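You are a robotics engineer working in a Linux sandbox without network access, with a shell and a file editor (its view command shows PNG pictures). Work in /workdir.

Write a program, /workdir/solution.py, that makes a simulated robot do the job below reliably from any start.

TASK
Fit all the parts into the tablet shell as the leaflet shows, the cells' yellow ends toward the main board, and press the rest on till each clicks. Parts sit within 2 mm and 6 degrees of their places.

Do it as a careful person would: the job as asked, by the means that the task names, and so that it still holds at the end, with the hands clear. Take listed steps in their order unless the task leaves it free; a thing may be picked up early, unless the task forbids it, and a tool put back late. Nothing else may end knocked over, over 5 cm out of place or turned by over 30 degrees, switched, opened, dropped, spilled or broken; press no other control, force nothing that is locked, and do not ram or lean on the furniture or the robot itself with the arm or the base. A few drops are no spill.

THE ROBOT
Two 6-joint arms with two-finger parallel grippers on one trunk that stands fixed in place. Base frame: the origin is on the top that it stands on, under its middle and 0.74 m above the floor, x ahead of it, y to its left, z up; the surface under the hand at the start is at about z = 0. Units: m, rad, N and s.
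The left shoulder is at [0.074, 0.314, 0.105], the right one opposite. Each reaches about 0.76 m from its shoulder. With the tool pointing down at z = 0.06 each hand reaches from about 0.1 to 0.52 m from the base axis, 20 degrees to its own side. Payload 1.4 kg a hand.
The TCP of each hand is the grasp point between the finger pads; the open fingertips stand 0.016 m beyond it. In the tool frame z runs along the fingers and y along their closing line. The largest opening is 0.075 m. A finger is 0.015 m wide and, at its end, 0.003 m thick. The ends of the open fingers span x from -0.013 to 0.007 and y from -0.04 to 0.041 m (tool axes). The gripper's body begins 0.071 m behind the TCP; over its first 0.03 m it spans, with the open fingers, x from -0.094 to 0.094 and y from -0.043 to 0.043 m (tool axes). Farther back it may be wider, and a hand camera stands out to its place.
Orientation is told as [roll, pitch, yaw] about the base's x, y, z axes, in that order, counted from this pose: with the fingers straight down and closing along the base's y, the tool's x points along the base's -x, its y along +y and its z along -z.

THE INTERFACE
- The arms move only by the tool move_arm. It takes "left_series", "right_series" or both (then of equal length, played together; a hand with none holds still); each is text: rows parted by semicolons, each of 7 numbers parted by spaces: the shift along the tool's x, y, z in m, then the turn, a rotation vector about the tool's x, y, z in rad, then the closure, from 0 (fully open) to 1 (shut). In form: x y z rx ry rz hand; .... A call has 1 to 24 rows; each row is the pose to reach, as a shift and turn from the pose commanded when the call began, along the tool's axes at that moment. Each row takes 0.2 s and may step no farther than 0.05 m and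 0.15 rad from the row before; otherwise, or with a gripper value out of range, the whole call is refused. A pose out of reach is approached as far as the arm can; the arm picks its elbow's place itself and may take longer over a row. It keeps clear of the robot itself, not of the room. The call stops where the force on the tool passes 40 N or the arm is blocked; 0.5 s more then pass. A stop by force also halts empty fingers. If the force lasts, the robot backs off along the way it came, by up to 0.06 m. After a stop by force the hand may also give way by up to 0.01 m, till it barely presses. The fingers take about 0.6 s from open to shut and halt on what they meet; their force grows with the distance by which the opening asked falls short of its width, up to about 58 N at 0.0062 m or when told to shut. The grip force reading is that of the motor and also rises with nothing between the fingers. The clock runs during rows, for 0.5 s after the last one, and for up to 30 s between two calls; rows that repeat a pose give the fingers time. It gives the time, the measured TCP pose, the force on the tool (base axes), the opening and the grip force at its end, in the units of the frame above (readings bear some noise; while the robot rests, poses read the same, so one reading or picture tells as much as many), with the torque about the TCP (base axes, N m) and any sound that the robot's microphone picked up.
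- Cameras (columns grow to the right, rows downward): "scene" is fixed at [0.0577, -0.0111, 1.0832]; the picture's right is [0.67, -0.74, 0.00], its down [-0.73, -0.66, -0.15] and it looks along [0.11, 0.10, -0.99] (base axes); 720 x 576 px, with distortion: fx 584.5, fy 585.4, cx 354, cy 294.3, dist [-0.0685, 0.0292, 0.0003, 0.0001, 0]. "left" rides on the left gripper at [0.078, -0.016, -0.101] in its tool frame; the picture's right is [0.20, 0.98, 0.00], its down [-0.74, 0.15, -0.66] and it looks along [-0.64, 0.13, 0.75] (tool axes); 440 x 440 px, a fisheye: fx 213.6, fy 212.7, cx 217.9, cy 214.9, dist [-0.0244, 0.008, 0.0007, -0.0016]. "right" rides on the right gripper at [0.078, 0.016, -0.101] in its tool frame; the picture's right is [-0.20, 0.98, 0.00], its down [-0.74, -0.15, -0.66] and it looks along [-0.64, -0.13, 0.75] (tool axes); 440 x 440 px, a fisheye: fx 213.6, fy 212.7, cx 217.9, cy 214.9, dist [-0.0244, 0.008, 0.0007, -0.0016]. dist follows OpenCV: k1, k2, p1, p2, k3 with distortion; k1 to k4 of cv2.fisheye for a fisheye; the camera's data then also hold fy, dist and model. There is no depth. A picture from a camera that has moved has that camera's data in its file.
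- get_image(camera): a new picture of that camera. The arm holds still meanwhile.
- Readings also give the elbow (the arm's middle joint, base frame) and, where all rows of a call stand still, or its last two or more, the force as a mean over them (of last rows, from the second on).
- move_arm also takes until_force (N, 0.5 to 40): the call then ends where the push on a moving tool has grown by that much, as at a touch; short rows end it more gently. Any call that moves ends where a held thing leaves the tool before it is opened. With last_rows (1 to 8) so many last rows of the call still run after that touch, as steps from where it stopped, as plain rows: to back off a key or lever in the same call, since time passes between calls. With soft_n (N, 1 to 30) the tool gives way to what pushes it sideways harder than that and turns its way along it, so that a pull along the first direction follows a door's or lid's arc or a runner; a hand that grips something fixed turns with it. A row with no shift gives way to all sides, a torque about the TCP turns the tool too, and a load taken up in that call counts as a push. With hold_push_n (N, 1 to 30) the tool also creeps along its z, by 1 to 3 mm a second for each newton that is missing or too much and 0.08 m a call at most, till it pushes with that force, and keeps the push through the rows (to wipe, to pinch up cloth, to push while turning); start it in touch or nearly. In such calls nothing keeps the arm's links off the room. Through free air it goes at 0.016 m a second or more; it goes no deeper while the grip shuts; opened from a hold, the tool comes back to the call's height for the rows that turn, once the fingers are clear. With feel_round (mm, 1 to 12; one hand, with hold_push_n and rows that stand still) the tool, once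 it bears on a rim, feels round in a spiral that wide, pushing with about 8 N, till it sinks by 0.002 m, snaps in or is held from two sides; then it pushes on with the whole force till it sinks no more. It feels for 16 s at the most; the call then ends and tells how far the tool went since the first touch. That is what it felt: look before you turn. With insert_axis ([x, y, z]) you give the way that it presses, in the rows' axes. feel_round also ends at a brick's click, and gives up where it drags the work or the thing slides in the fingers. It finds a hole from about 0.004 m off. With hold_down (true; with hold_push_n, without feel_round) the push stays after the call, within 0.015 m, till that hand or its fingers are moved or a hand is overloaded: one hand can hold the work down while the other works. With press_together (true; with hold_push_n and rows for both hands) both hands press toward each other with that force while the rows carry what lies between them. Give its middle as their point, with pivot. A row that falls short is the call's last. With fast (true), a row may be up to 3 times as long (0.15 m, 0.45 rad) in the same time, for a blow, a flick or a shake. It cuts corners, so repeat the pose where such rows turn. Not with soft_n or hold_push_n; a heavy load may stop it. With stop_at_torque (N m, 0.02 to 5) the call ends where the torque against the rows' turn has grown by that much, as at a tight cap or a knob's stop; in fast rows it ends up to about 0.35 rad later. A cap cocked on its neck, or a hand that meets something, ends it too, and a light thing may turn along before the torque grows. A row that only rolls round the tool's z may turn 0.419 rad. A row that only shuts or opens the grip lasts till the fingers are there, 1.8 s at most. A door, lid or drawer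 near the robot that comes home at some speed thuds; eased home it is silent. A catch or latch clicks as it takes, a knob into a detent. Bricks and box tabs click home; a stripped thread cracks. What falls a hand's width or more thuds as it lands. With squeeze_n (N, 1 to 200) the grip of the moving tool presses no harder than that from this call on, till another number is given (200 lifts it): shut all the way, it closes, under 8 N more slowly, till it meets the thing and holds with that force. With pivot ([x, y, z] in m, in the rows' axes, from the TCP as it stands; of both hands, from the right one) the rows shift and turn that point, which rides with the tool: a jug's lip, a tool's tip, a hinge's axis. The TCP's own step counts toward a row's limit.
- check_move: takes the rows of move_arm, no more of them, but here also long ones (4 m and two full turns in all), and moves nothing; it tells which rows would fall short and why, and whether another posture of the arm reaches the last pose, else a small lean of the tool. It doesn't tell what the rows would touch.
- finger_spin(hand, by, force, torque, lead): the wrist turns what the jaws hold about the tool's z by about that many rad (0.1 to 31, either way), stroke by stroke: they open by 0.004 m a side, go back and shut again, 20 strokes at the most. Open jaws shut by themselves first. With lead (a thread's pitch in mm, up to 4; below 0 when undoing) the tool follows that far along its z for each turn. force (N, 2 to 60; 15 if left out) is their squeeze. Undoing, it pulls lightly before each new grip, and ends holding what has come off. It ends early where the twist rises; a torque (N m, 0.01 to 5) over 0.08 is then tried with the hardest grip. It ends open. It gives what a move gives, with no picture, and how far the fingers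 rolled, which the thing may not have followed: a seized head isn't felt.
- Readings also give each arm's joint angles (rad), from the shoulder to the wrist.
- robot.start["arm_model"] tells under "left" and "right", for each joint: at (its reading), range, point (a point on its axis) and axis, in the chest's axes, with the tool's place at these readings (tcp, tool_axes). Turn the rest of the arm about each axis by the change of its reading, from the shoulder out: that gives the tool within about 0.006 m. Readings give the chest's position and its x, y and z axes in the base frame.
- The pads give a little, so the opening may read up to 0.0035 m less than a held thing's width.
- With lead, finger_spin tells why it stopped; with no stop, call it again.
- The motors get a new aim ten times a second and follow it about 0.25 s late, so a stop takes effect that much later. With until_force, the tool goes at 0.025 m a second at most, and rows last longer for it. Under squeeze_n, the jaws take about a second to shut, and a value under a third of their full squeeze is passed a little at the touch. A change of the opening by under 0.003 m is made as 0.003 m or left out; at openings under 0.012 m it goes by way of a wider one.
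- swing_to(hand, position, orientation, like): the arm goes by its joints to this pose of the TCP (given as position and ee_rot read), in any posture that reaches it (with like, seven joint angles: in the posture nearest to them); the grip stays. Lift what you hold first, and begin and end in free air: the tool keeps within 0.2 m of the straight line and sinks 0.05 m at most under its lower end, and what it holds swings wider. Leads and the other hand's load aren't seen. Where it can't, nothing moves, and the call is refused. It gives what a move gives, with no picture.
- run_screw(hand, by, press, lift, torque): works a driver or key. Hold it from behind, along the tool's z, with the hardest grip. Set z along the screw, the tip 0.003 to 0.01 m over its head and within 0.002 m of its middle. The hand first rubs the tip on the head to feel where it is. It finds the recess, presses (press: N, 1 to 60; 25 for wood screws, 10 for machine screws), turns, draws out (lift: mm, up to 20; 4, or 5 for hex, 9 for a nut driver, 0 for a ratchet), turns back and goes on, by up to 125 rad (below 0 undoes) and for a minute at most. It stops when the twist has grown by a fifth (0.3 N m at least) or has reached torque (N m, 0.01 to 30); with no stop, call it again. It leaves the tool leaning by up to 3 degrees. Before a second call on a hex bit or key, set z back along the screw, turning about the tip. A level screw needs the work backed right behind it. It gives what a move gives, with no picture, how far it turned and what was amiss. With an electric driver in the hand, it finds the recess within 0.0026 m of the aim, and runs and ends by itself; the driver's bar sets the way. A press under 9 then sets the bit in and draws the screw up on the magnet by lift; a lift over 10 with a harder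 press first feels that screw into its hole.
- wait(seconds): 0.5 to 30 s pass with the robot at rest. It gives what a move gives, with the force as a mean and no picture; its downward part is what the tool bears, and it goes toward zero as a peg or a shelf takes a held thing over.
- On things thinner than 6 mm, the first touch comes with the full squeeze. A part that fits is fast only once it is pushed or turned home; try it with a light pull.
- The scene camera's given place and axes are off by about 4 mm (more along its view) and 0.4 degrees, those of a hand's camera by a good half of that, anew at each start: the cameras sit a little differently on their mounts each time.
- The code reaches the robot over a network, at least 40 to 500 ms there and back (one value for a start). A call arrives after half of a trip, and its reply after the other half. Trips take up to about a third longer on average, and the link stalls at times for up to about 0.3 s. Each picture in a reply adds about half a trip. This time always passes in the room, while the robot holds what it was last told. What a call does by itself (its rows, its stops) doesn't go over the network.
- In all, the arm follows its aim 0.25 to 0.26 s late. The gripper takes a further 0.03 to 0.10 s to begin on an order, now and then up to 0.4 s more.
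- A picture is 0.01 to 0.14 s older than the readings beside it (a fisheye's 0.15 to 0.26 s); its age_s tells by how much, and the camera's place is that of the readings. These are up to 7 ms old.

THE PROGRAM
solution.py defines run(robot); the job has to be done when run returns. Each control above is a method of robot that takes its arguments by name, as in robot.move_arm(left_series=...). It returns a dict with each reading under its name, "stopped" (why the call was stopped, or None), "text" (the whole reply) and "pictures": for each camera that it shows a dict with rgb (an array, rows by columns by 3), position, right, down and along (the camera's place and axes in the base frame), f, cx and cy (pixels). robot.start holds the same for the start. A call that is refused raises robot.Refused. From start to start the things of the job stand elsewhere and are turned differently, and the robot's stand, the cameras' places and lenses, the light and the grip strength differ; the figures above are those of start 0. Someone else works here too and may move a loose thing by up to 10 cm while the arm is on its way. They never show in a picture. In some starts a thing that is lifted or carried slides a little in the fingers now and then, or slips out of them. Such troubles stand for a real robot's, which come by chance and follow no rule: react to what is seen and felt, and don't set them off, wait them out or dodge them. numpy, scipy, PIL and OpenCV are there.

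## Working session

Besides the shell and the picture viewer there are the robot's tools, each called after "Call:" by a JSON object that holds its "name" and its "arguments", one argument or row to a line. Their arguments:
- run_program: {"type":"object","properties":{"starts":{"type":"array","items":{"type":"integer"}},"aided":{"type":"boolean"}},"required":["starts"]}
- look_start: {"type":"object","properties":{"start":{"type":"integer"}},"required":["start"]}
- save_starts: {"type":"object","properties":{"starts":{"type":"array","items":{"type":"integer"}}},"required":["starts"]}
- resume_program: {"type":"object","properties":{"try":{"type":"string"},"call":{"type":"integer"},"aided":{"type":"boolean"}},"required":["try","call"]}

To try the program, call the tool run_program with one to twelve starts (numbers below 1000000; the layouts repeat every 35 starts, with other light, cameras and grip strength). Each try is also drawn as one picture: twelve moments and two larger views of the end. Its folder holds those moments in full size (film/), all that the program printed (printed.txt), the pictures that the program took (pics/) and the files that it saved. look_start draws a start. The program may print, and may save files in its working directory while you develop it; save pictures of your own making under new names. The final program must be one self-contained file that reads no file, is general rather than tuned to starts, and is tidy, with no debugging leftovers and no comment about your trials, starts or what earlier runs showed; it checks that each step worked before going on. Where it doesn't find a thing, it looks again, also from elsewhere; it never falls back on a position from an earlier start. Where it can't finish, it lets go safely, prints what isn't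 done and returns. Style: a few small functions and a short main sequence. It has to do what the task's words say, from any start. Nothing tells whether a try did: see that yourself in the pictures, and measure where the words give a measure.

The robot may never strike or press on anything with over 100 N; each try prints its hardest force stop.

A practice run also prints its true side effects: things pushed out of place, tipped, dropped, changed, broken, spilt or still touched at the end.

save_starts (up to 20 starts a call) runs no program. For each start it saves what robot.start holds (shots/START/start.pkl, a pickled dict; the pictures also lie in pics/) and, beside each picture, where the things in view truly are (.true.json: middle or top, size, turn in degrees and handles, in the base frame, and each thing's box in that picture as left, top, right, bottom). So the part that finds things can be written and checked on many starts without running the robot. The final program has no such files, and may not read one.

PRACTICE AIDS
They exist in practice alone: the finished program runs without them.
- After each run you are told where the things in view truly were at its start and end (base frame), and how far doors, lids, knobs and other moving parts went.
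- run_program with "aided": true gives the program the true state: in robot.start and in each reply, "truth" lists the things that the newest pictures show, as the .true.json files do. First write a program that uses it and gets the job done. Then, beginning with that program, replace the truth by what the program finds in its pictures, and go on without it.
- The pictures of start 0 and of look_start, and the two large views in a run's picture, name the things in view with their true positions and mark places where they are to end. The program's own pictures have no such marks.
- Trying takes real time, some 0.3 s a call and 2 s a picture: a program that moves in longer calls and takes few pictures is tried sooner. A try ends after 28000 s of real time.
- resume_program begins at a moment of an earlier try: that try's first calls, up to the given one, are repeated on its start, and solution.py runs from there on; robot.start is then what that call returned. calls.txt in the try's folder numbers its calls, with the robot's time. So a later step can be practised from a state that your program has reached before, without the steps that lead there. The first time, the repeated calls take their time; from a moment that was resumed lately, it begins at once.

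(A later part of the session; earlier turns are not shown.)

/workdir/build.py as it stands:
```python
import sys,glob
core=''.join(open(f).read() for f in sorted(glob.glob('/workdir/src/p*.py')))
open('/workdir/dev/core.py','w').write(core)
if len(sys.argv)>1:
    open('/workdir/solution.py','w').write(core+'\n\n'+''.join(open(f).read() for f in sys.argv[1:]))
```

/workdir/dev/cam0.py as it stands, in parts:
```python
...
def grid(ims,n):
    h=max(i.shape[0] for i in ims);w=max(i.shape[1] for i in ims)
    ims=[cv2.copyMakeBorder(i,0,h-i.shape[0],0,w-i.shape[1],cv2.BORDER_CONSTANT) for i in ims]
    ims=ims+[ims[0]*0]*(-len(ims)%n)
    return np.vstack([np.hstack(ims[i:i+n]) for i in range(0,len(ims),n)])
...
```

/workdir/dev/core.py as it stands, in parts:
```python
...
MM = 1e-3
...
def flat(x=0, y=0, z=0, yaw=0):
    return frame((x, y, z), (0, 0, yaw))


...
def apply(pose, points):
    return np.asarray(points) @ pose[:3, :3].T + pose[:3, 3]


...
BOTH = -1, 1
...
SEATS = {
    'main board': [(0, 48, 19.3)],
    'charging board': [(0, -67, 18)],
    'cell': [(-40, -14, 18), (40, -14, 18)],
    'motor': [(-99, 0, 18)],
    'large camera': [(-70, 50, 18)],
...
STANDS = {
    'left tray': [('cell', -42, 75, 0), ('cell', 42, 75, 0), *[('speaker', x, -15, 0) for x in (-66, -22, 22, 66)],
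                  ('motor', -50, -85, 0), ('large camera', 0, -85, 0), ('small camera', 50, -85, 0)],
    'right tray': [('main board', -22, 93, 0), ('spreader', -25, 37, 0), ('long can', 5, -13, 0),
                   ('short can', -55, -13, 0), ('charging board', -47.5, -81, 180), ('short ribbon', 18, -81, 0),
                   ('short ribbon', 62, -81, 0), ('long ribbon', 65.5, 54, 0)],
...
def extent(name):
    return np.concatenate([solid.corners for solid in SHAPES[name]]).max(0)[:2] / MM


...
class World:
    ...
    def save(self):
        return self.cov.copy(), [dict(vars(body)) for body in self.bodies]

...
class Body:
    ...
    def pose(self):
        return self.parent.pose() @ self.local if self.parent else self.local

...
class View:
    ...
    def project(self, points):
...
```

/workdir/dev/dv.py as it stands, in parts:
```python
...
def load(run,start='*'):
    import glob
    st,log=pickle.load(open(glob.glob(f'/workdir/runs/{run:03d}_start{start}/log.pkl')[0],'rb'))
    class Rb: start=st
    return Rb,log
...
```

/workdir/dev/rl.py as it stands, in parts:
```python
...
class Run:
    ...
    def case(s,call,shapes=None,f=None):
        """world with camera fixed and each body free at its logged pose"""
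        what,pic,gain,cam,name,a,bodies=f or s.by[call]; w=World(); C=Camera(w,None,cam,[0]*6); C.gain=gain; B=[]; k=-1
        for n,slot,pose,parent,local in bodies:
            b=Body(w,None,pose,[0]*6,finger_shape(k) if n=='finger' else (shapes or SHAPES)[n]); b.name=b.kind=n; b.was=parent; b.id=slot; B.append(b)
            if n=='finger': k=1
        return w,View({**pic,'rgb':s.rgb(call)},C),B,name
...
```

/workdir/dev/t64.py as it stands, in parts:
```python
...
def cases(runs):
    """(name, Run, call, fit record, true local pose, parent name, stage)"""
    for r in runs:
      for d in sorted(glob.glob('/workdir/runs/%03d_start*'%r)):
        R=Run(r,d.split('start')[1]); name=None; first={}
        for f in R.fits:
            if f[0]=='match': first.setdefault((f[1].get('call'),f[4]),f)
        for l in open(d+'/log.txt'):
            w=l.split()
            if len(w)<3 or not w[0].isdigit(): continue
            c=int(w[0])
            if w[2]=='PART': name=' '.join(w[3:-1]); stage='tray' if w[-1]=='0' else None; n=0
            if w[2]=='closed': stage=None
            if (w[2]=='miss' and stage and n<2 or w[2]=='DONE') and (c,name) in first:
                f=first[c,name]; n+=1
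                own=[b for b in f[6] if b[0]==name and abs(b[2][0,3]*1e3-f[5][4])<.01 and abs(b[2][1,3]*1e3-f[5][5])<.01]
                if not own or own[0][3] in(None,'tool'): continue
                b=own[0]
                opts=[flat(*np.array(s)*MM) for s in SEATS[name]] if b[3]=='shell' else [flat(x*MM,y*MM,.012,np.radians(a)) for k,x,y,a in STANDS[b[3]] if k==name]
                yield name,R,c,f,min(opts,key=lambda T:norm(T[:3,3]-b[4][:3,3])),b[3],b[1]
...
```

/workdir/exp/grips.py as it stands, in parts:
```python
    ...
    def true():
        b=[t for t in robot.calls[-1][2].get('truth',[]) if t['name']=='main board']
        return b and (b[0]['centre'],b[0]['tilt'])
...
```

```bash
cd /workdir && python3 build.py && cd dev && sed -i "s/name=None; first={}/name=None; first={}; stage=None; n=0/" t64.py && time python3 t64.py; python3 t60.py 24 25 | head -30; cd ..; python3 st.py 23 24 25
```

```text
cell            seat 18 [-0.07  0.05  0.81] [0.2  0.17 0.08]
charging board  tray 22 [-0.16  0.31  0.8 ] [0.32 0.52 0.1 ]
charging board  seat 10 [ 0.06 -0.09  0.75] [0.14 0.12 0.09]
large camera    tray 12 [0.09 0.25 0.49] [0.77 0.23 0.13]
large camera    seat 6 [-0.07 -0.08  0.79] [0.08 0.06 0.09]
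long can        tray 12 [0.54 0.13 0.61] [1.57 1.11 0.13]
long can        seat 5 [ 0.9  -0.11  0.57] [0.34 0.11 0.19]
long ribbon     tray 6 [ 0.49 -0.8   0.74] [1.29 2.33 0.17]
long ribbon     seat 3 [0.46 0.39 0.82] [0.06 0.12 0.03]
main board      seat 11 [-0.05 -0.01  0.9 ] [0.08 0.08 0.04]
motor           tray 16 [-0.16  0.13  0.72] [0.15 0.32 0.17]
motor           seat 7 [-0.02 -0.03  0.92] [0.09 0.05 0.03]
short can       tray 10 [0.56 0.42 0.65] [1.27 0.63 0.18]
short can       seat 3 [ 0.24 -0.2   0.76] [0.04 0.26 0.19]
short ribbon    tray 10 [ 0.95 -0.01  0.73] [0.16 0.35 0.07]
short ribbon    seat 5 [ 0.03 -0.12  0.88] [0.15 0.1  0.04]
small camera    tray 12 [-0.34 -0.23  0.38] [0.34 0.25 0.13]
small camera    seat 6 [-0.01 -0.09  0.61] [0.04 0.08 0.11]
speaker         tray 46 [0.08 0.01 0.92] [0.43 0.53 0.04]
speaker         seat 24 [ 0.27 -0.13  0.91] [0.06 0.07 0.03]
spreader        tray 4 [0.38 0.59 0.85] [0.27 0.61 0.1 ]
spreader        seat 1 [-2.61 -0.55  0.94] [0. 0. 0.]
main board      9 [  1.08 -42.79   0.39] [  3.21 121.28   0.21]
charging board  10 [-1.18 38.51  0.61] [  3.18 115.83   0.73]
cell            12 [ 0.24 -0.01  0.44] [0.27 0.25 0.31]
motor           6 [ 0.52 -0.45  0.08] [0.55 0.8  0.46]
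large camera    6 [ 0.83  0.04 -0.17] [0.54 0.35 0.39]
small camera    8 [-0.3   0.1   1.36] [1.09 0.5  1.7 ]
speaker         18 [ 0.24 -0.11  0.24] [0.35 0.24 0.68]
long can        7 [-0.16 -0.6   1.85] [1.25 0.64 2.29]
short can       4 [ 1.18 -0.67 -0.37] [1.59 0.34 0.48]
long ribbon     2 [ 0.79 -0.39 -0.83] [0.43 0.38 1.06]
short ribbon    3 [-0.16 -0.31  0.33] [0.2  0.39 0.41]
spreader        1 [-0.9  -6.11  5.57] [0. 0. 0.]
main board 11 / 13 drop max [0.7 0.6] h 3.1 lies [0.2 0.3 1.1 1.2] sd [0.6 0.6 0.2 6. ] presses [ 0  0 11]
     BAD 024/174/17 [ 0.6 -0.5  2.2 -7.  -5.  -1.3] [  -0.2 -199.4  -18.1  -20.1    5.6   -2.9] 0
     BAD 025/187/23 [ 0.4  0.7  3.1 -0.9 -3.1  0.6] [ 2.8  2.   1.5 -8.9 -2.6  1.7] 8
charging board 10 / 13 drop max [0.6 0.6] h 5.1 lies [-0.1  0.4  1.1 -2.2] sd [0.4 0.8 0.4 6.5] presses [0 3 4 3]
     BAD 024/150/77 [-0.   0.1  2.7  2.1  2.3 -0.8] [  0.8 -10.9   6.5 -65.2  13.5   5.2] 0
     BAD 025/181/102 [ 0.6 -0.3  3.4 -5.2  0.5 -3.5] [  2.9   0.3   0.7  -3.7 -10.2 -11.7] 0
     BAD 025/184/82 [-0.5  0.6  4.2  1.5  7.2 -4.2] [-120.5  -52.4  -17.2   13.9    5.4    2.2] 0
cell 18 / 19 drop max [0.6 0.5] h 3.2 lies [ 0.2  0.2  0.6 -0.6] sd [0.7 1.1 0.4 8.9] presses [18]
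     BAD 025/194/124 [ 1.  -0.3  2.7 -0.8 -0.2 -4.3] [  21.2 -126.2  -17.6    5.1    1.7   -5.5] 0
motor 7 / 12 drop max [0.5 0.6] h 3.5 lies [-0.  -0.1  1.1 -1.8] sd [1.  0.9 0.1 2.7] presses [0 2 5]
     BAD 024/144/216 [  2.4   1.2  14.    9.2 -20.9   2.5] [  4.8   6.1   3.3  34.7 -41.1   5.7] 0
     BAD 024/144/298 [-1.2  1.3  9.2 10.6 -0.3 -1.2] [-0.3  3.9  3.4  0.9 -4.5 -1.2] 0
     BAD 024/144/488 [-1.2 -2.4 10.8  0.9  4.9 -7.9] [ 0.8 -0.8  2.3 -2.  -0.  -7.9] 0
     BAD 024/144/587 [  1.2  -0.4  11.6   5.2 -14.    4.5] [ 0.7  2.4  2.2 -1.2 -0.5  4.5] 0
     BAD 025/190/156 [ -0.5   0.3   3.2  16.1 -10.8  -0.7] [ 0.  -1.9  0.3  3.2  0.5 -0.7] 0
large camera 6 / 9 drop max [0.5 0.5] h 3.6 lies [ 0.2  0.5  1.1 -0.5] sd [0.9 1.  0.2 4.2] presses [0 2 4]
     BAD 024/174/233 [-0.1  0.5  3.8 -0.2 -6.7 -2.6] [ -0.5   1.4   0.8   2.5   8.1 -11. ] 4
     BAD 025/181/347 [0.3 0.6 3.4 2.5 4.5 4.2] [  0.3   2.9   1.5 103.6  16.7  -1.2] 0
     BAD 025/193/342 [ 0.5 -0.1  4.4 -1.5 -2.5  2.1] [-1.6  0.1  1.8  1.3 16.2 18.8] 8
small camera 6 / 10 drop max [0.8 0.4] h 3.5 lies [ 0.4 -0.3  1.3  1.1] sd [0.9 0.3 0.3 3.1] presses [0 2 1 1 1 1]
     BAD 025/187/455 [ 0.5  0.2  5.4  0.8 -3.  -0.7] [  1.8  -0.2   1.   -6.5 -11.4  12.4] 8
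     BAD 025/187/539 [ 1.   1.3  4.8  3.7 -2.2 -1. ] [ 0.4  0.5  0.3 -0.3 -2.4  3.6] 4
     BAD 025/187/707 [-0.3 -0.6  3.5  0.5 -1.1  0.7] [ 0.5 -1.3  1.7  2.2  6.9 -3.7] 0
     BAD 025/193/433 [ 0.3  0.4  4.7  6.  -5.2 -2.5] [  0.1   1.8   1.7   8.7   4.2 -11.8] 8
speaker 24 / 28 drop max [0.7 0.5] h 3.4 lies [ 0.   0.3  1.2 -6. ] sd [ 1.3  0.9  0.4 12.2] presses [ 0  0 19  4  1]
     BAD 025/181/545 [-0.1 -0.6  2.1 -6.8 -0.6  0.8] [  2.4   0.2   1.2  -4.5 -13.9   2.2] 0
     BAD 025/181/817 [-0.5 -0.4  2.7 -4.2  2.8 -1.2] [217.8 -68.5 -17.7  12.4  -1.1   2.1] 0
     BAD 025/187/885 [ 0.1 -0.2  3.1 -0.2  0.4  2.3] [  0.1  -2.7   0.6 -32.2   2.8 -14.2] 0
     BAD 025/193/634 [-0.1 -0.   3.6  3.2 -0.4  0.3] [-0.5  2.9  2.1 25.4 -9.2 20.1] 0
long can 5 / 9 drop max [0.3 0.9] h 4.6 lies [-0.5 -0.1  1.1 -7.3] sd [1.3 1.3 0.4 4.7] presses [1 2 2]
     BAD 025/187/1192 [-0.  -0.4  3.7 -2.4 -1.4 -0.1] [ 0.6  0.6  1.3  6.2 21.1  2.9] 8
     BAD 025/187/1253 [ 0.2 -0.5  2.5 -4.1  3.5  1. ] [ 0.4 -0.6  0.8  0.3 13.3 -3.1] 8
     BAD 025/187/1330 [  0.3  -0.1  10.  -14.3  -4.1  -1.8] [ 2.   0.6  1.7 -2.  16.  -0.7] 8
     BAD 025/193/938 [-0.3 -0.   2.7  1.   1.8 -2.5] [-1.4  3.   0.6  3.   7.6 -1.5] 0
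short can 3 / 15 drop max [0.5 0.7] h 3.8 lies [-0.4 -0.7  0.5  1.9] sd [0.7 0.3 0.6 0.7] presses [0 2 1]
     BAD 024/174/559 [ 0.1  0.4  4.  -5.  -7.6  1.4] [-2.4  2.7 -0.2 -7.4 -7.1 27.2] 0
     BAD 025/181/986 [-0.  -0.1  3.2 -0.8  6.4 -0.8] [ 1.7 -0.4 -0.   3.3 29.6 -4.5] 0
     BAD 025/181/1046 [-0.5  0.6  3.4  3.7  1.  -0.8] [ -0.8   1.2   0.5  -6.8 -20.3 -37.8] 0
     BAD 025/181/1113 [  0.4  -0.1   4.5 -13.6  -0.8  12.6] [  4.3   1.1  -0.2  -1.7  10.6 -39.8] 0
     BAD 025/181/1164 [ -0.1  -0.2   2.8  15.7 -11.7   3.3] [ 0.9 -0.1  0.1  1.6 -7.4 -1.5] 8
     BAD 025/181/1221 [-0.7 -0.5  2.8 -3.3 -4.3 -4.9] [   1.1   -1.1   -0.3    3.9   50.9 -100.1] 0
     BAD 025/181/1256 [ -0.1  -0.5   2.3 -11.2   5.4  -3.4] [-0.1 -1.2  1.1 -3.8 -6.9  6.2] 8
     BAD 025/181/1317 [-0.3  0.2  3.  12.5  3.4  2. ] [ -0.4   2.4   1.3  -8.7  -0.8 -24.9] 0
     BAD 025/181/1453 [-0.1 -0.2  3.3 -3.   3.8 -3.7] [-1.2 -0.2  1.4 -0.8 -1.4 -5.2] 0
     BAD 025/190/614 [ 0.   0.2  5.4 -0.2  9.4 -2.3] [-1.   1.6  0.4 -5.8  6.4  5.6] 0
     BAD 025/193/1135 [-0.4 -0.3  3.6  1.  -0.8  1.3] [ 0.9  2.9  0.3 -4.  29.5  0.4] 4
     BAD 025/193/1276 [  0.9  -1.6   1.7 135.7 -38.2  24.3] [ 2.2 -1.9  0.8 -5.6 -5.8 14.7] 4
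long ribbon 3 / 3 drop max [0.5 0.5] h 3.9 lies [0.  0.7 0.9 2.8] sd [0.1 0.2 0.1 5.1] presses [0 3]
short ribbon 5 / 5 drop max [0.5 0.6] h 5.5 lies [0.1 0.2 1.3 1.3] sd [ 0.2  0.2  0.1 22.2] presses [0 1 4]
spreader 1 / 2 drop max [0.2 0.3] h 6.9 lies [-0.8  0.   1.3 -9.4] sd [0. 0. 0. 0.] presses [0 1]
     BAD 024/174/792 [ 0.7  0.1  2.4 -3.8 -3.6  3.6] [ 1.5 -0.1  0.3 -3.  -1.5  4.7] 12
real	0m21.491s
user	0m17.100s
sys	0m1.133s
```

```bash
cd /workdir && python3 - <<'E'
import json,glob,collections
D=collections.defaultdict(collections.Counter)
for f in glob.glob('shots/*/pics/*.true.json')[:105]:
    j=json.load(open(f))
    for t in (j if isinstance(j,list) else j.get('things',j.get('truth',[]))):
        D[t['name']][str({k:v for k,v in t.items() if k in('size',)})+str([ (k,t[k][2]) for k in ('middle','top') if k in t])]+=1
for k,v in D.items(): print(k,v.most_common(2))
E
cat dev/dv.py; sed -n 1,40p dev/t3.py; cat dev/calib.py | head -60
```

```text
battery cell [("{'size': [0.055, 0.066, 0.005]}[]", 207)]
main board [("{'size': [0.104, 0.032, 0.003]}[]", 105)]
short ribbon [("{'size': [0.012, 0.03, 0.002]}[]", 210)]
speaker box [("{'size': [0.02, 0.034, 0.006]}[]", 417)]
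large camera [("{'size': [0.015, 0.015, 0.006]}[]", 102)]
small camera [("{'size': [0.011, 0.011, 0.006]}[]", 99)]
vibration motor [("{'size': [0.012, 0.012, 0.004]}[]", 102)]
charging board [("{'size': [0.044, 0.016, 0.005]}[]", 105)]
long ribbon [("{'size': [0.012, 0.108, 0.002]}[]", 105)]
long shield can [("{'size': [0.03, 0.016, 0.002]}[]", 105)]
short shield can [("{'size': [0.022, 0.016, 0.002]}[]", 105)]
copper heat spreader [("{'size': [0.08, 0.018, 0.001]}[]", 12)]
blue plug [("{'size': [0.013, 0.008, 0.03]}[]", 3), ("{'size': [0.017, 0.009, 0.034]}[]", 3)]
from core import *
import pickle,time
from cam0 import save,grid,up
np.set_printoptions(precision=2,suppress=True,linewidth=220)
def overlay(sk,k=3,roi=None,view=None,bright=1):
    view=view or sk.view
    im=cv2.resize(np.clip(view.picture['rgb']/view.camera.gain*bright,0,255).astype(np.uint8),None,fx=k,fy=k,interpolation=cv2.INTER_CUBIC)
    if sk is not None:
        uv=(view.project(unit(sk.points)+sk.across*getattr(sk,'shift',np.zeros(len(sk.points)))[:,None]/view.focal)+.5)*k-.5
        for (u,v),g in zip(uv,getattr(sk,'good',np.ones(len(uv)))):
            cv2.circle(im,(int(u*16),int(v*16)),16,(0,255,0) if g>.3 else (255,255,0) if g>.095 else (255,0,0),-1,cv2.LINE_AA,4)
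    return im[roi[1]*k:roi[3]*k,roi[0]*k:roi[2]*k] if roi else im
def load(run,start='*'):
    import glob
    st,log=pickle.load(open(glob.glob(f'/workdir/runs/{run:03d}_start{start}/log.pkl')[0],'rb'))
    class Rb: start=st
    return Rb,log
OLD=dict(board='main board',charger='charging board',large='large camera',small='small camera',longcan='long can',shortcan='short can',longrib='long ribbon',shortrib='short ribbon',trayL='left tray',trayR='right tray')
SHAPES.update({k:SHAPES[v] for k,v in OLD.items()})
NEW={v:k for k,v in OLD.items()}
import time,pickle,sys
from cam0 import save,grid,campose
from calib import *
from kin0 import Arm
st,log=pickle.load(open('../runs/005_start1/log.pkl','rb'))
def arm_nodes(w,h,pic,last):
    a=Arm(st,h);q=np.array(last[h+'_joint angles'])[[0,1,3,4,5,6]]
    T,J,ax=a.fk(q); C=campose(pic); out=np.zeros((6,6))
    for k,(d,p) in enumerate(ax): out[:,k]=adjoint(inv(C))@np.r_[np.cross(p,d),d]
    return out
M=make();res={}
POS=dict(shell=([.311,-.0085,0],-90),trayL=([.332,.245,0],-90),trayR=([.339,-.266,0],-88),board=([.17,-.222,0],-104),cell=([.139,-.042,0],135))
for h in ('left','right'):
  off=np.zeros(6);C=np.diag([.02,.02,.02,.04,.04,.04])**2
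  for i,r in enumerate(log):
    if r['tag'] not in('shell','trayL','trayR') or list(r['pictures'])!=[h]: continue
    p=r['pictures'][h]; v=View(p); best=None
    for k in range(5):
        w=World(); B=arm_nodes(w,h,p,r['last']); e=B@off
        cam=Node(w,'cam',None,campose(p)@frame(e[:3],e[3:]),[.003]*3+[.01]*3); w.P+=B@(C+np.eye(6)*.008**2)@B.T
        bodies=[Node(w,n,None,frame(c,[0,0,np.radians(a)]),[.002,.002,.003*(n=='shell'),0,0,.01],M[n]) for n,(c,a) in POS.items()]
        m=fit(w,v,cam,bodies,NEAR[:1]+NEAR,commit=False,coarse=1+k)
        s=(m['good']>.3).mean()
        if best is None or s>best[0]: best=(s,cam,bodies,B,m)
        if s>.7: break
    s,cam,bodies,B,m=best
    print(i,round(s,2),k,end='; ')
    if s>.55:
        y=twist(inv(campose(p))@cam.pose()); R=np.diag([.003]*3+[.015]*3)**2
        K=C@B.T@inv(B@C@B.T+R); off=off+K@(y-B@off); C=C-K@B@C
        res[i]=(cam.pose(),{b.name:b.pose() for b in bodies})
  print(h,off.round(3))
pickle.dump(res,open('allcams.pkl','wb'))
"""dev: refine model dimensions over many views. make(D)-> dict body name -> solids"""
from models import *
import vis
def locate_samples(bodies,poses,m):
    out=[]
    for bi in np.unique(m['body']):
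        E=np.concatenate([s.edges for s in bodies[bi].solids]); idx=np.flatnonzero(m['body']==bi)
        X=apply(inv(poses[bi]),m['X'][idx]); t=E[:,1]-E[:,0]
        u=np.clip(((X[:,None]-E[:,0])*t).sum(-1)/(t*t).sum(1),0,1)
        e=norm(X[:,None]-E[:,0]-u[...,None]*t,axis=-1).argmin(1)
        out.append((bi,idx,e,u[np.arange(len(e)),e]))
    return out
def calibrate(D,free,make,cases,rounds=4,stages=NEAR[1:],verbose=True):
    """cases: list of (world,view,camera,bodies). bodies' solids are rebuilt by make(D)[body.kind]"""
    for it in range(rounds):
        base=make(D); H=np.zeros((len(free),)*2); G=np.zeros(len(free)); sup=[]
        edges=lambda M:{k:np.concatenate([s.edges for s in v]) for k,v in M.items()}
        E0=edges(base); dE=[]
        for p in free:
            E1=edges(make({**D,p:D[p]+.001})); dE.append({k:(E1[k]-E0[k])/.001 for k in E0})
        for w,v,cam,bodies in cases:
            for b in bodies:
                if b.name in base: b.solids=base[b.name]
            fit(w,v,cam,bodies,stages,commit=False,coarse=0)
            X,n,body,placed,A,rows=linearise(w,v,cam,bodies,None)
            sh,like,cost=profiles(v,X,n,body,placed,2.5,.25)
            g,ww=pull(sh,like,np.zeros(len(X)),.5); sup.append((ww*.25>.3).mean())
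            back=inv(cam.pose());poses=[back@b.pose() for b in bodies]
            Jp=np.zeros((len(X),len(free)))
            for bi,idx,e,u in locate_samples(bodies,poses,dict(X=X,body=body)):
                if bodies[bi].name not in base: continue
                for j in range(len(free)):
                    d=dE[j][bodies[bi].name][e]; d=(d[:,0]*(1-u[:,None])+d[:,1]*u[:,None])@poses[bi][:3,:3].T
                    Jp[idx,j]=(d*n[idx]).sum(1)*v.f/norm(X[idx],axis=1)
            J=rows(n); S=A@w.P@A.T; Hx=(J.T*ww)@J; C=S@inv(np.eye(len(S))+Hx@S); B=(Jp.T*ww)@J
            H+=(Jp.T*ww)@Jp-B@C@B.T; G+=Jp.T@g-B@C@(J.T@g)
        d=np.clip(np.linalg.solve(H+np.eye(len(free))*2,G),-1.5,1.5)
        for p,x in zip(free,d): D[p]=round(D[p]+x,3)
        if verbose: print('support',np.round(np.mean(sup),3),'step',np.abs(d).max().round(3))
    sd=np.sqrt(np.diag(inv(H+np.eye(len(free))*.01)))
    print({p:f'{D[p]:.2f}~{s:.2f}' for p,s in zip(free,sd)})
    return sup
def mosaic(items,xr,yr,res,z):
    """items: (view, cam_from_body)"""
    X,Y=np.meshgrid(np.arange(xr[0],xr[1],res)+res/2,np.arange(yr[1],yr[0],-res)-res/2)
    Pts=np.dstack([X,Y,X*0+z])*MM; acc=0;tot=1e-9
    for v,T in items:
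        C=apply(T,Pts); d=norm(C,axis=-1); c=abs(C@T[:3,2])/d
        uv=v.project(C)
        w=cv2.remap(v.free,uv,None,cv2.INTER_NEAREST)*(c**2/d)**6*((uv[...,1]<175)|(abs(uv[...,0]-218)<40)|(abs(uv[...,0]-218)>140))
        acc=acc+w[...,None]*cv2.remap(v.pic['rgb'],uv,None,cv2.INTER_CUBIC);tot=tot+w[...,None]
    return acc/tot
```

```bash
cd /workdir/dev && cat > t65.py <<'E'
from rl import *
import sys
# closest views of a named part, raw crops w/ model corners
name=sys.argv[1]; runs=eval(sys.argv[2]); want=sys.argv[3]
C=[]
for r in runs:
  for d in sorted(glob.glob('/workdir/runs/%03d_start*'%r)):
    R=Run(r,d.split('start')[1]); best={}
    for c,f in R.by.items():
        if f[1]['model']!='fisheye': continue
        for b in f[6]:
            if b[0]==name and str(b[3])==want:
                p=apply(inv(f[3]),b[2][:3,3]); 
                if p[2]>0 and -.55<p[1]/p[2]<.45 and abs(p[0]/p[2])<.7:
                    e=apply(inv(b[2]),f[3][:3,3]); k=int(np.round(np.arctan2(e[1],e[0])/(np.pi/2)))%4
                    if k not in best or norm(p)<best[k][0]: best[k]=(norm(p),R,c,b[1])
    C+=list(best.values())
C.sort(key=lambda c:c[0]); ims=[]
for d,R,c,slot in C[:int(sys.argv[4])]:
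    w,v,B,_=R.case(c); P=[b for b in B if b.id==slot][0]
    X=np.concatenate([x.corners for x in P.solids]); uv=v.project(apply(inv(v.camera.pose())@P.pose(),X))
    mid=uv.mean(0).astype(int); h=int(np.ptp(uv,axis=0).max()/2+9); lo=mid-h; hi=mid+h; k=330/(2*h)
    im=cv2.resize(v.picture['rgb'][lo[1]:hi[1],lo[0]:hi[0]],(330,330),interpolation=cv2.INTER_CUBIC); im=np.clip(im*(255/np.percentile(im,99.5)),0,255).astype(np.uint8)
    if len(sys.argv)>5:
      for i,p in enumerate(uv): cv2.circle(im,tuple(((p-lo+.5)*k-.5).round().astype(int).tolist()),2,(255,0,0) if i%8>=4 else (0,0,255),-1)
    ims.append(im); print(R.dir[-3:],c,round(d*1e3),end=' | ')
save('a',grid(ims,4))
E
rm -f ../v/a.png; python3 t65.py "long can" "[24,25]" "right tray" 12
```

```text
187 1113 139 | 193 951 139 | 190 580 139 | 174 528 140 | 181 949 141 | 140 459 144 | 194 70 173 | 144 89 177 | 150 90 204 | 184 96 205 | 140 94 209 | 187 36 246 | 
```

View /workdir/v/a.png

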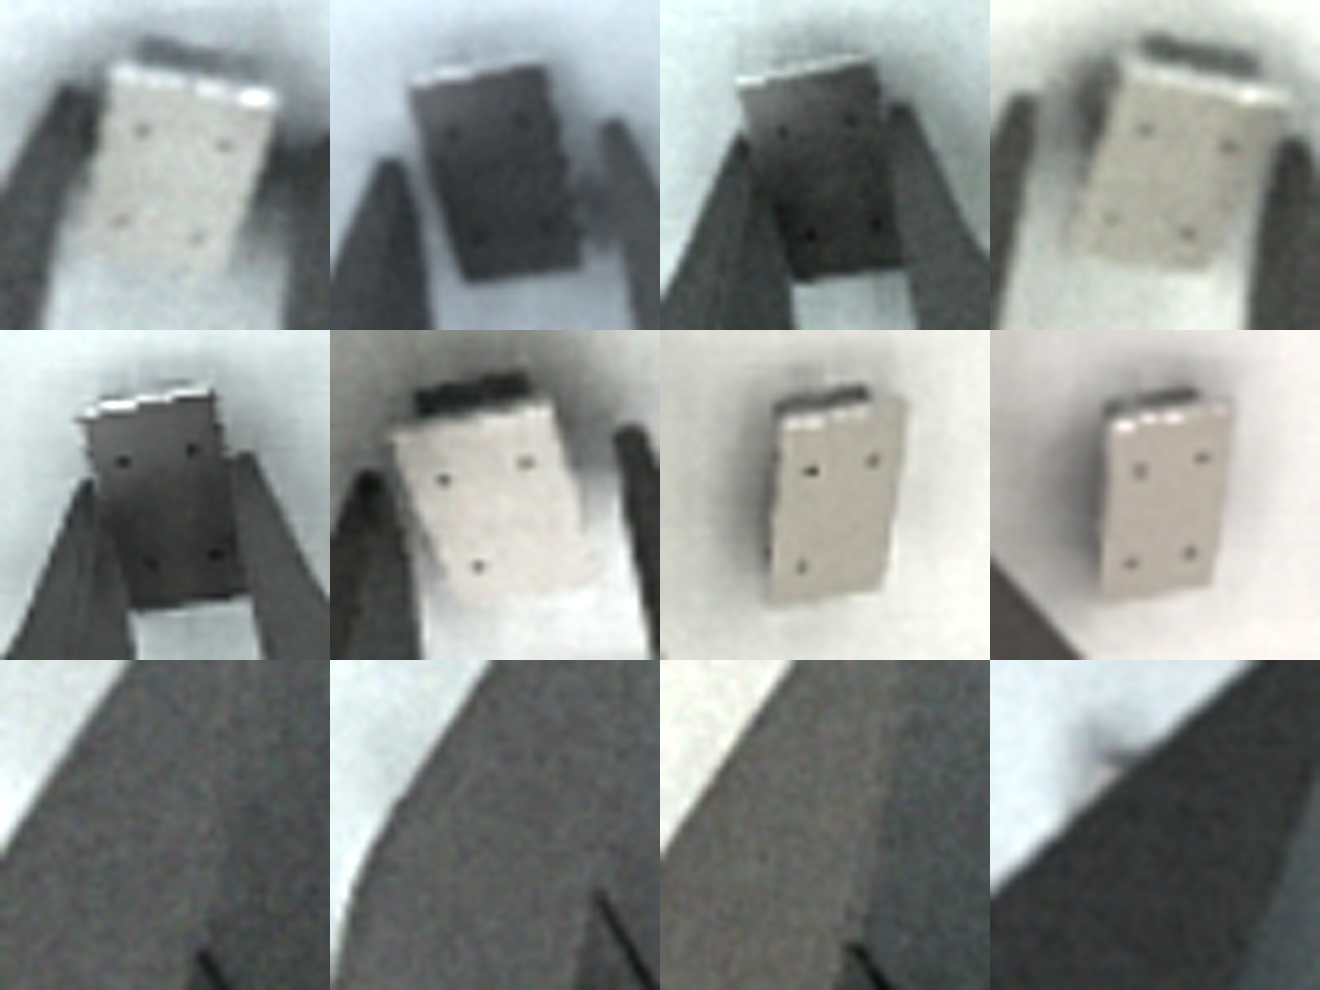

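```bash
cd /workdir/dev && cat > t66.py <<'E'
from rl import *
import sys
# rectified views of a part at its nominal place (tray or seat)
name=sys.argv[1]; runs=eval(sys.argv[2]); want=sys.argv[3]; Z=float(sys.argv[4]); N=int(sys.argv[5])
C=[]
for r in runs:
  for d in sorted(glob.glob('/workdir/runs/%03d_start*'%r)):
    R=Run(r,d.split('start')[1]); best={}
    for c,f in R.by.items():
        if f[1]['model']!='fisheye': continue
        for b in f[6]:
            if b[0]==name and str(b[3])==want:
                par=[x for x in f[6] if x[0]==want][0]
                opts=[flat(*np.array(s)*MM) for s in SEATS[name]] if want=='shell' else [flat(x*MM,y*MM,.012,np.radians(a)) for k,x,y,a in STANDS[want] if k==name]
                T=min(opts,key=lambda T:norm(T[:3,3]-b[4][:3,3]))
                if norm(T[:3,3]-b[4][:3,3])>.0025 or want=='shell' and abs(T[2,3]-b[4][2,3])>.0005: continue
                T=par[2]@T
                p=apply(inv(f[3]),T[:3,3]); 
                if p[2]>0 and -.65<p[1]/p[2]<.1 and abs(p[0]/p[2])<(.12 if p[1]/p[2]>-.12 else .8):
                    e=apply(inv(T),f[3][:3,3]); k=int(np.round(np.arctan2(e[1],e[0])/(np.pi/2)))%4
                    if k not in best or norm(p)<best[k][0]: best[k]=(norm(p),R,c,T,e)
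    C+=list(best.values())
C.sort(key=lambda c:c[0]); ims=[]
a,b=extent(name); K=320/(2*max(a,b)+8) if len(sys.argv)<7 else float(sys.argv[6])
for d,R,c,T,e in C[:N]:
    w,v,B,_=R.case(c)
    X,Y=np.meshgrid(np.arange(-(a+4),a+4,1/K),-np.arange(-(b+4),b+4,1/K))
    uv=v.project(apply(inv(v.camera.pose())@T,np.dstack([X,Y,X*0+Z])*MM))
    im=cv2.remap(v.picture['rgb'],uv,None,cv2.INTER_CUBIC); im=np.clip(im*(255/np.percentile(im,99.5)),0,255).astype(np.uint8)
    P=lambda x,y:(int(round((x+a+4)*K)),int(round((b+4-y)*K)))
    for s in BOTH:
        for t in BOTH: cv2.drawMarker(im,P(s*a,t*b),(255,0,0),cv2.MARKER_CROSS,14,1)
    cv2.line(im,P(0,0),P(*(e[:2]/e[2]*5)),(0,0,255),1)
    ims.append(im); print(R.dir[-3:],c,round(d*1e3),(e[:2]/e[2]).round(2),end=' | ')
save('a',grid(ims,4))
E
rm -f ../v/a.png; python3 t66.py "long can" "[23,24,25]" "right tray" 2 20
```

```text
187 1113 138 [-1.23 -0.13] | 193 951 138 [-0.6   0.15] | 174 99 138 [-0.59  0.06] | 190 580 139 [-0.63  0.17] | 181 949 141 [-0.61  0.14] | 140 459 144 [ 1.24 -0.21] | 174 16 242 [-0.1  -0.22] | 187 22 248 [ 0.03 -0.35] | 184 21 262 [-0.33 -0.24] | 144 34 282 [ 0.17 -0.53] | 160 14 283 [-0.69 -0.02] | 150 153 305 [-0.83 -0.17] | 
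```

View /workdir/v/a.png

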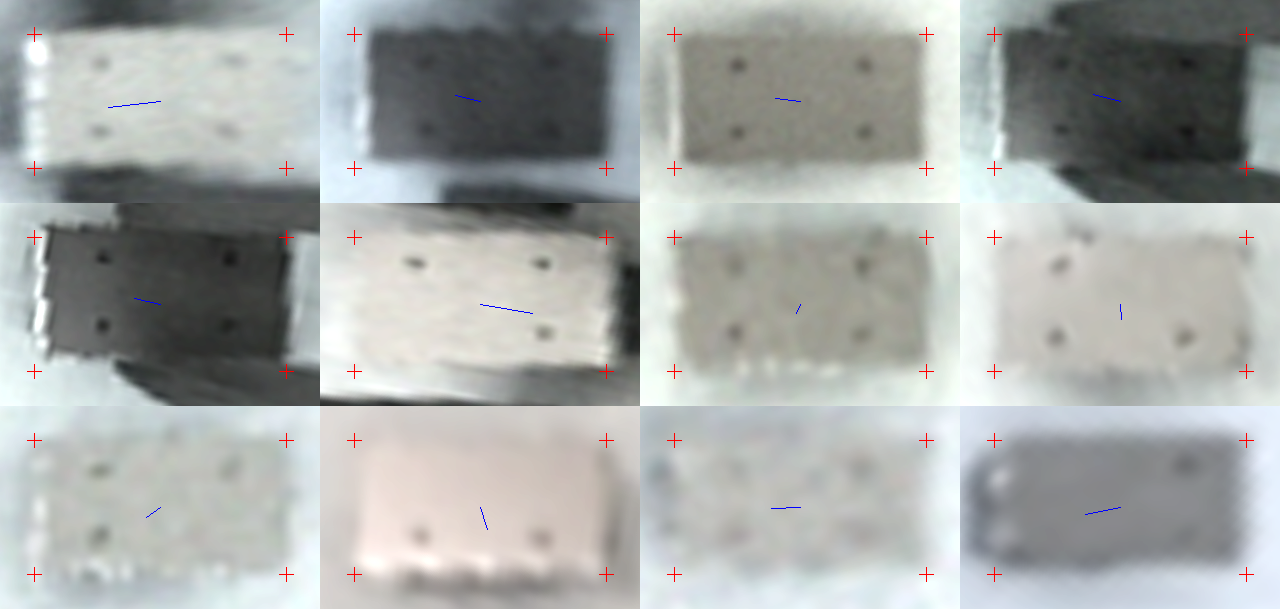

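```bash
cd /workdir/dev && rm -f ../v/a.png; python3 t66.py "long can" "[23,24,25]" "shell" 2 8 && cp ../v/a.png /tmp/1.png && python3 t66.py "short can" "[23,24,25]" "right tray" 2 8 10.667 && cp ../v/a.png /tmp/2.png && python3 t66.py "short ribbon" "[23,24,25]" "right tray" 2 8 8 && cp ../v/a.png /tmp/3.png && python3 - <<'E'
import cv2,numpy as np
I=[cv2.imread(f'/tmp/{i}.png') for i in (1,2,3)]
I[2]=cv2.copyMakeBorder(np.hstack([I[2][:I[2].shape[0]//2],I[2][I[2].shape[0]//2:]]),0,0,0,0,0)
W=max(i.shape[1] for i in I)
cv2.imwrite('/workdir/v/a.png',np.vstack([cv2.copyMakeBorder(i,0,0,0,W-i.shape[1],0) for i in I]))
E
```

```text
193 1185 116 [-0.37  0.1 ] | 174 580 118 [-0.44 -0.14] | 190 649 121 [-0.36  0.16] | 181 1023 121 [-0.35  0.13] | 193 1221 137 [-0.11  0.21] | 193 1314 139 [ 0.11 -0.25] | 190 736 145 [ 0.24 -0.73] | 193 1273 156 [ 1.05 -0.19] | 187 1113 99 [-0.54 -0.13] | 174 528 102 [-0.54 -0.24] | 193 947 119 [-0.13  0.15] | 190 580 119 [-0.11  0.17] | 181 949 121 [-0.11  0.14] | 181 939 127 [-0.13  0.12] | 193 1145 138 [-0.64  0.16] | 190 625 139 [-0.63  0.16] | 140 31 132 [0.15 0.32] | 190 837 137 [-0.15 -0.66] | 174 666 138 [-0.17 -0.83] | 174 710 139 [-1.3  -0.19] | 140 582 141 [-0.17 -0.83] | 140 459 141 [1.09 0.55] | 160 87 148 [-0.42  0.62] | 181 114 153 [-0.38  0.35] | 
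```

View /workdir/v/a.png

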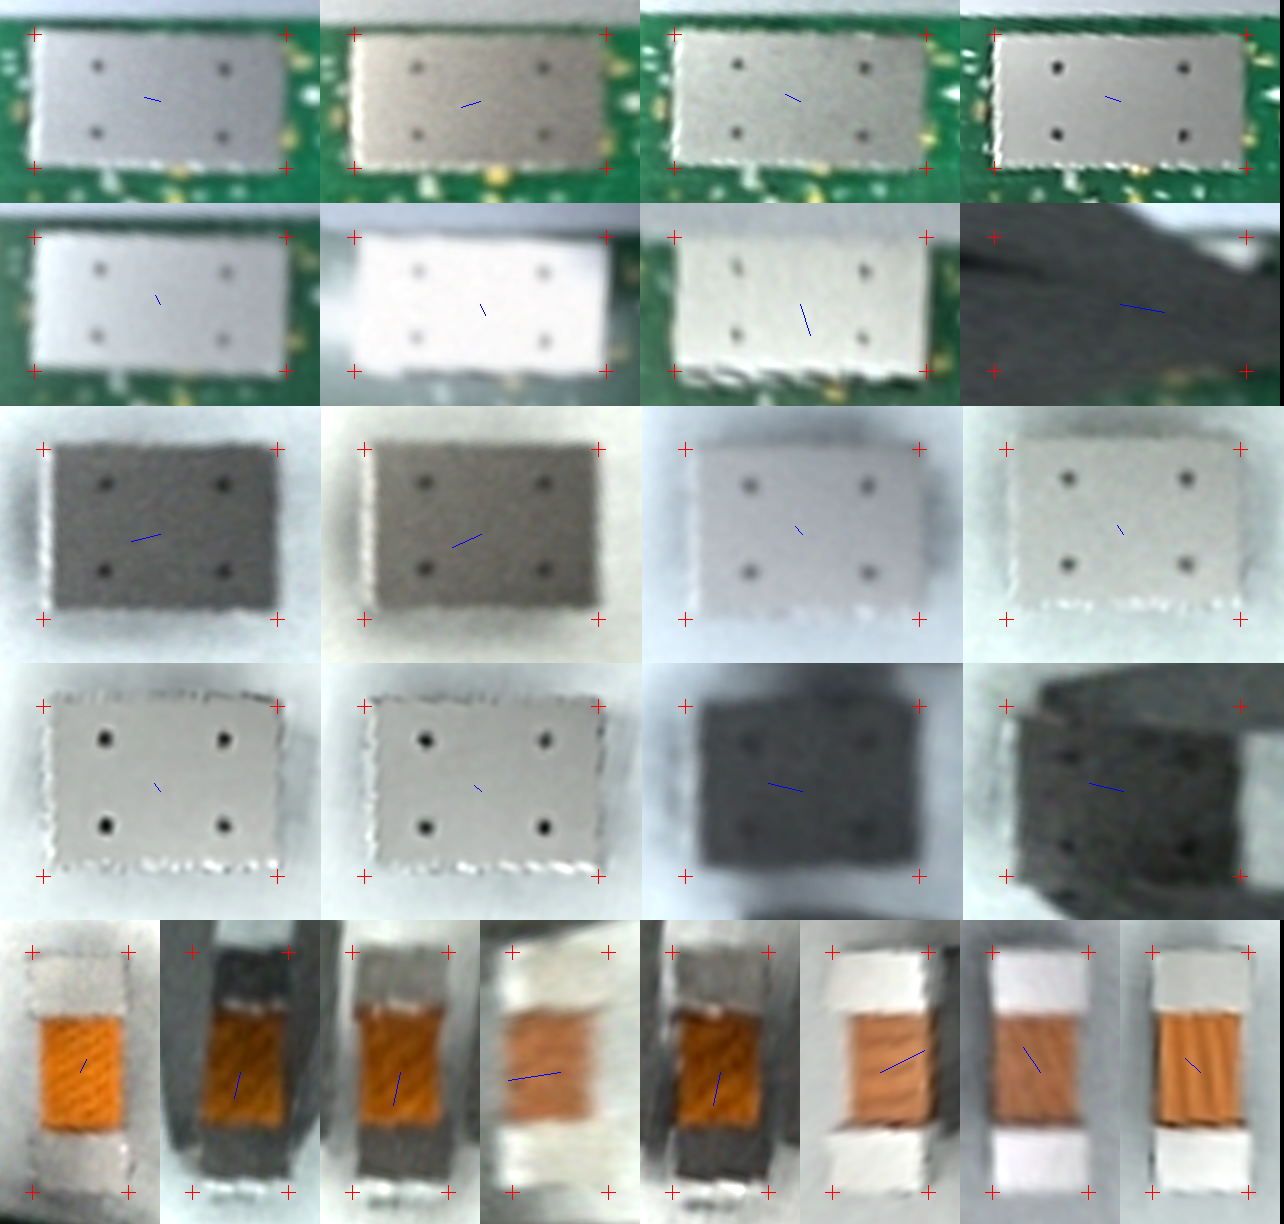

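```bash
cd /workdir/dev && rm -f ../v/a.png; i=0; for a in "large camera|left tray|6.08" "small camera|left tray|5.04" "motor|left tray|4.55" "large camera|shell|6.08" "small camera|shell|5.04" "motor|shell|4.55"; do IFS='|' read n p z <<< "$a"; i=$((i+1)); sed 's/grid(ims,4)/grid(ims,7)/' t66.py > /tmp/t66b.py; cp /tmp/t66b.py t66b.py; python3 t66b.py "$n" "[23,24,25]" "$p" $z 7 8 >/dev/null; cp ../v/a.png /tmp/$i.png; done; python3 - <<'E'
import cv2,numpy as np
I=[cv2.imread(f'/tmp/{i}.png') for i in range(1,7)]
W=max(i.shape[1] for i in I)
cv2.imwrite('/workdir/v/a.png',np.vstack([cv2.copyMakeBorder(i,0,0,0,W-i.shape[1],0) for i in I]))
E
```

```text
(no output)
```

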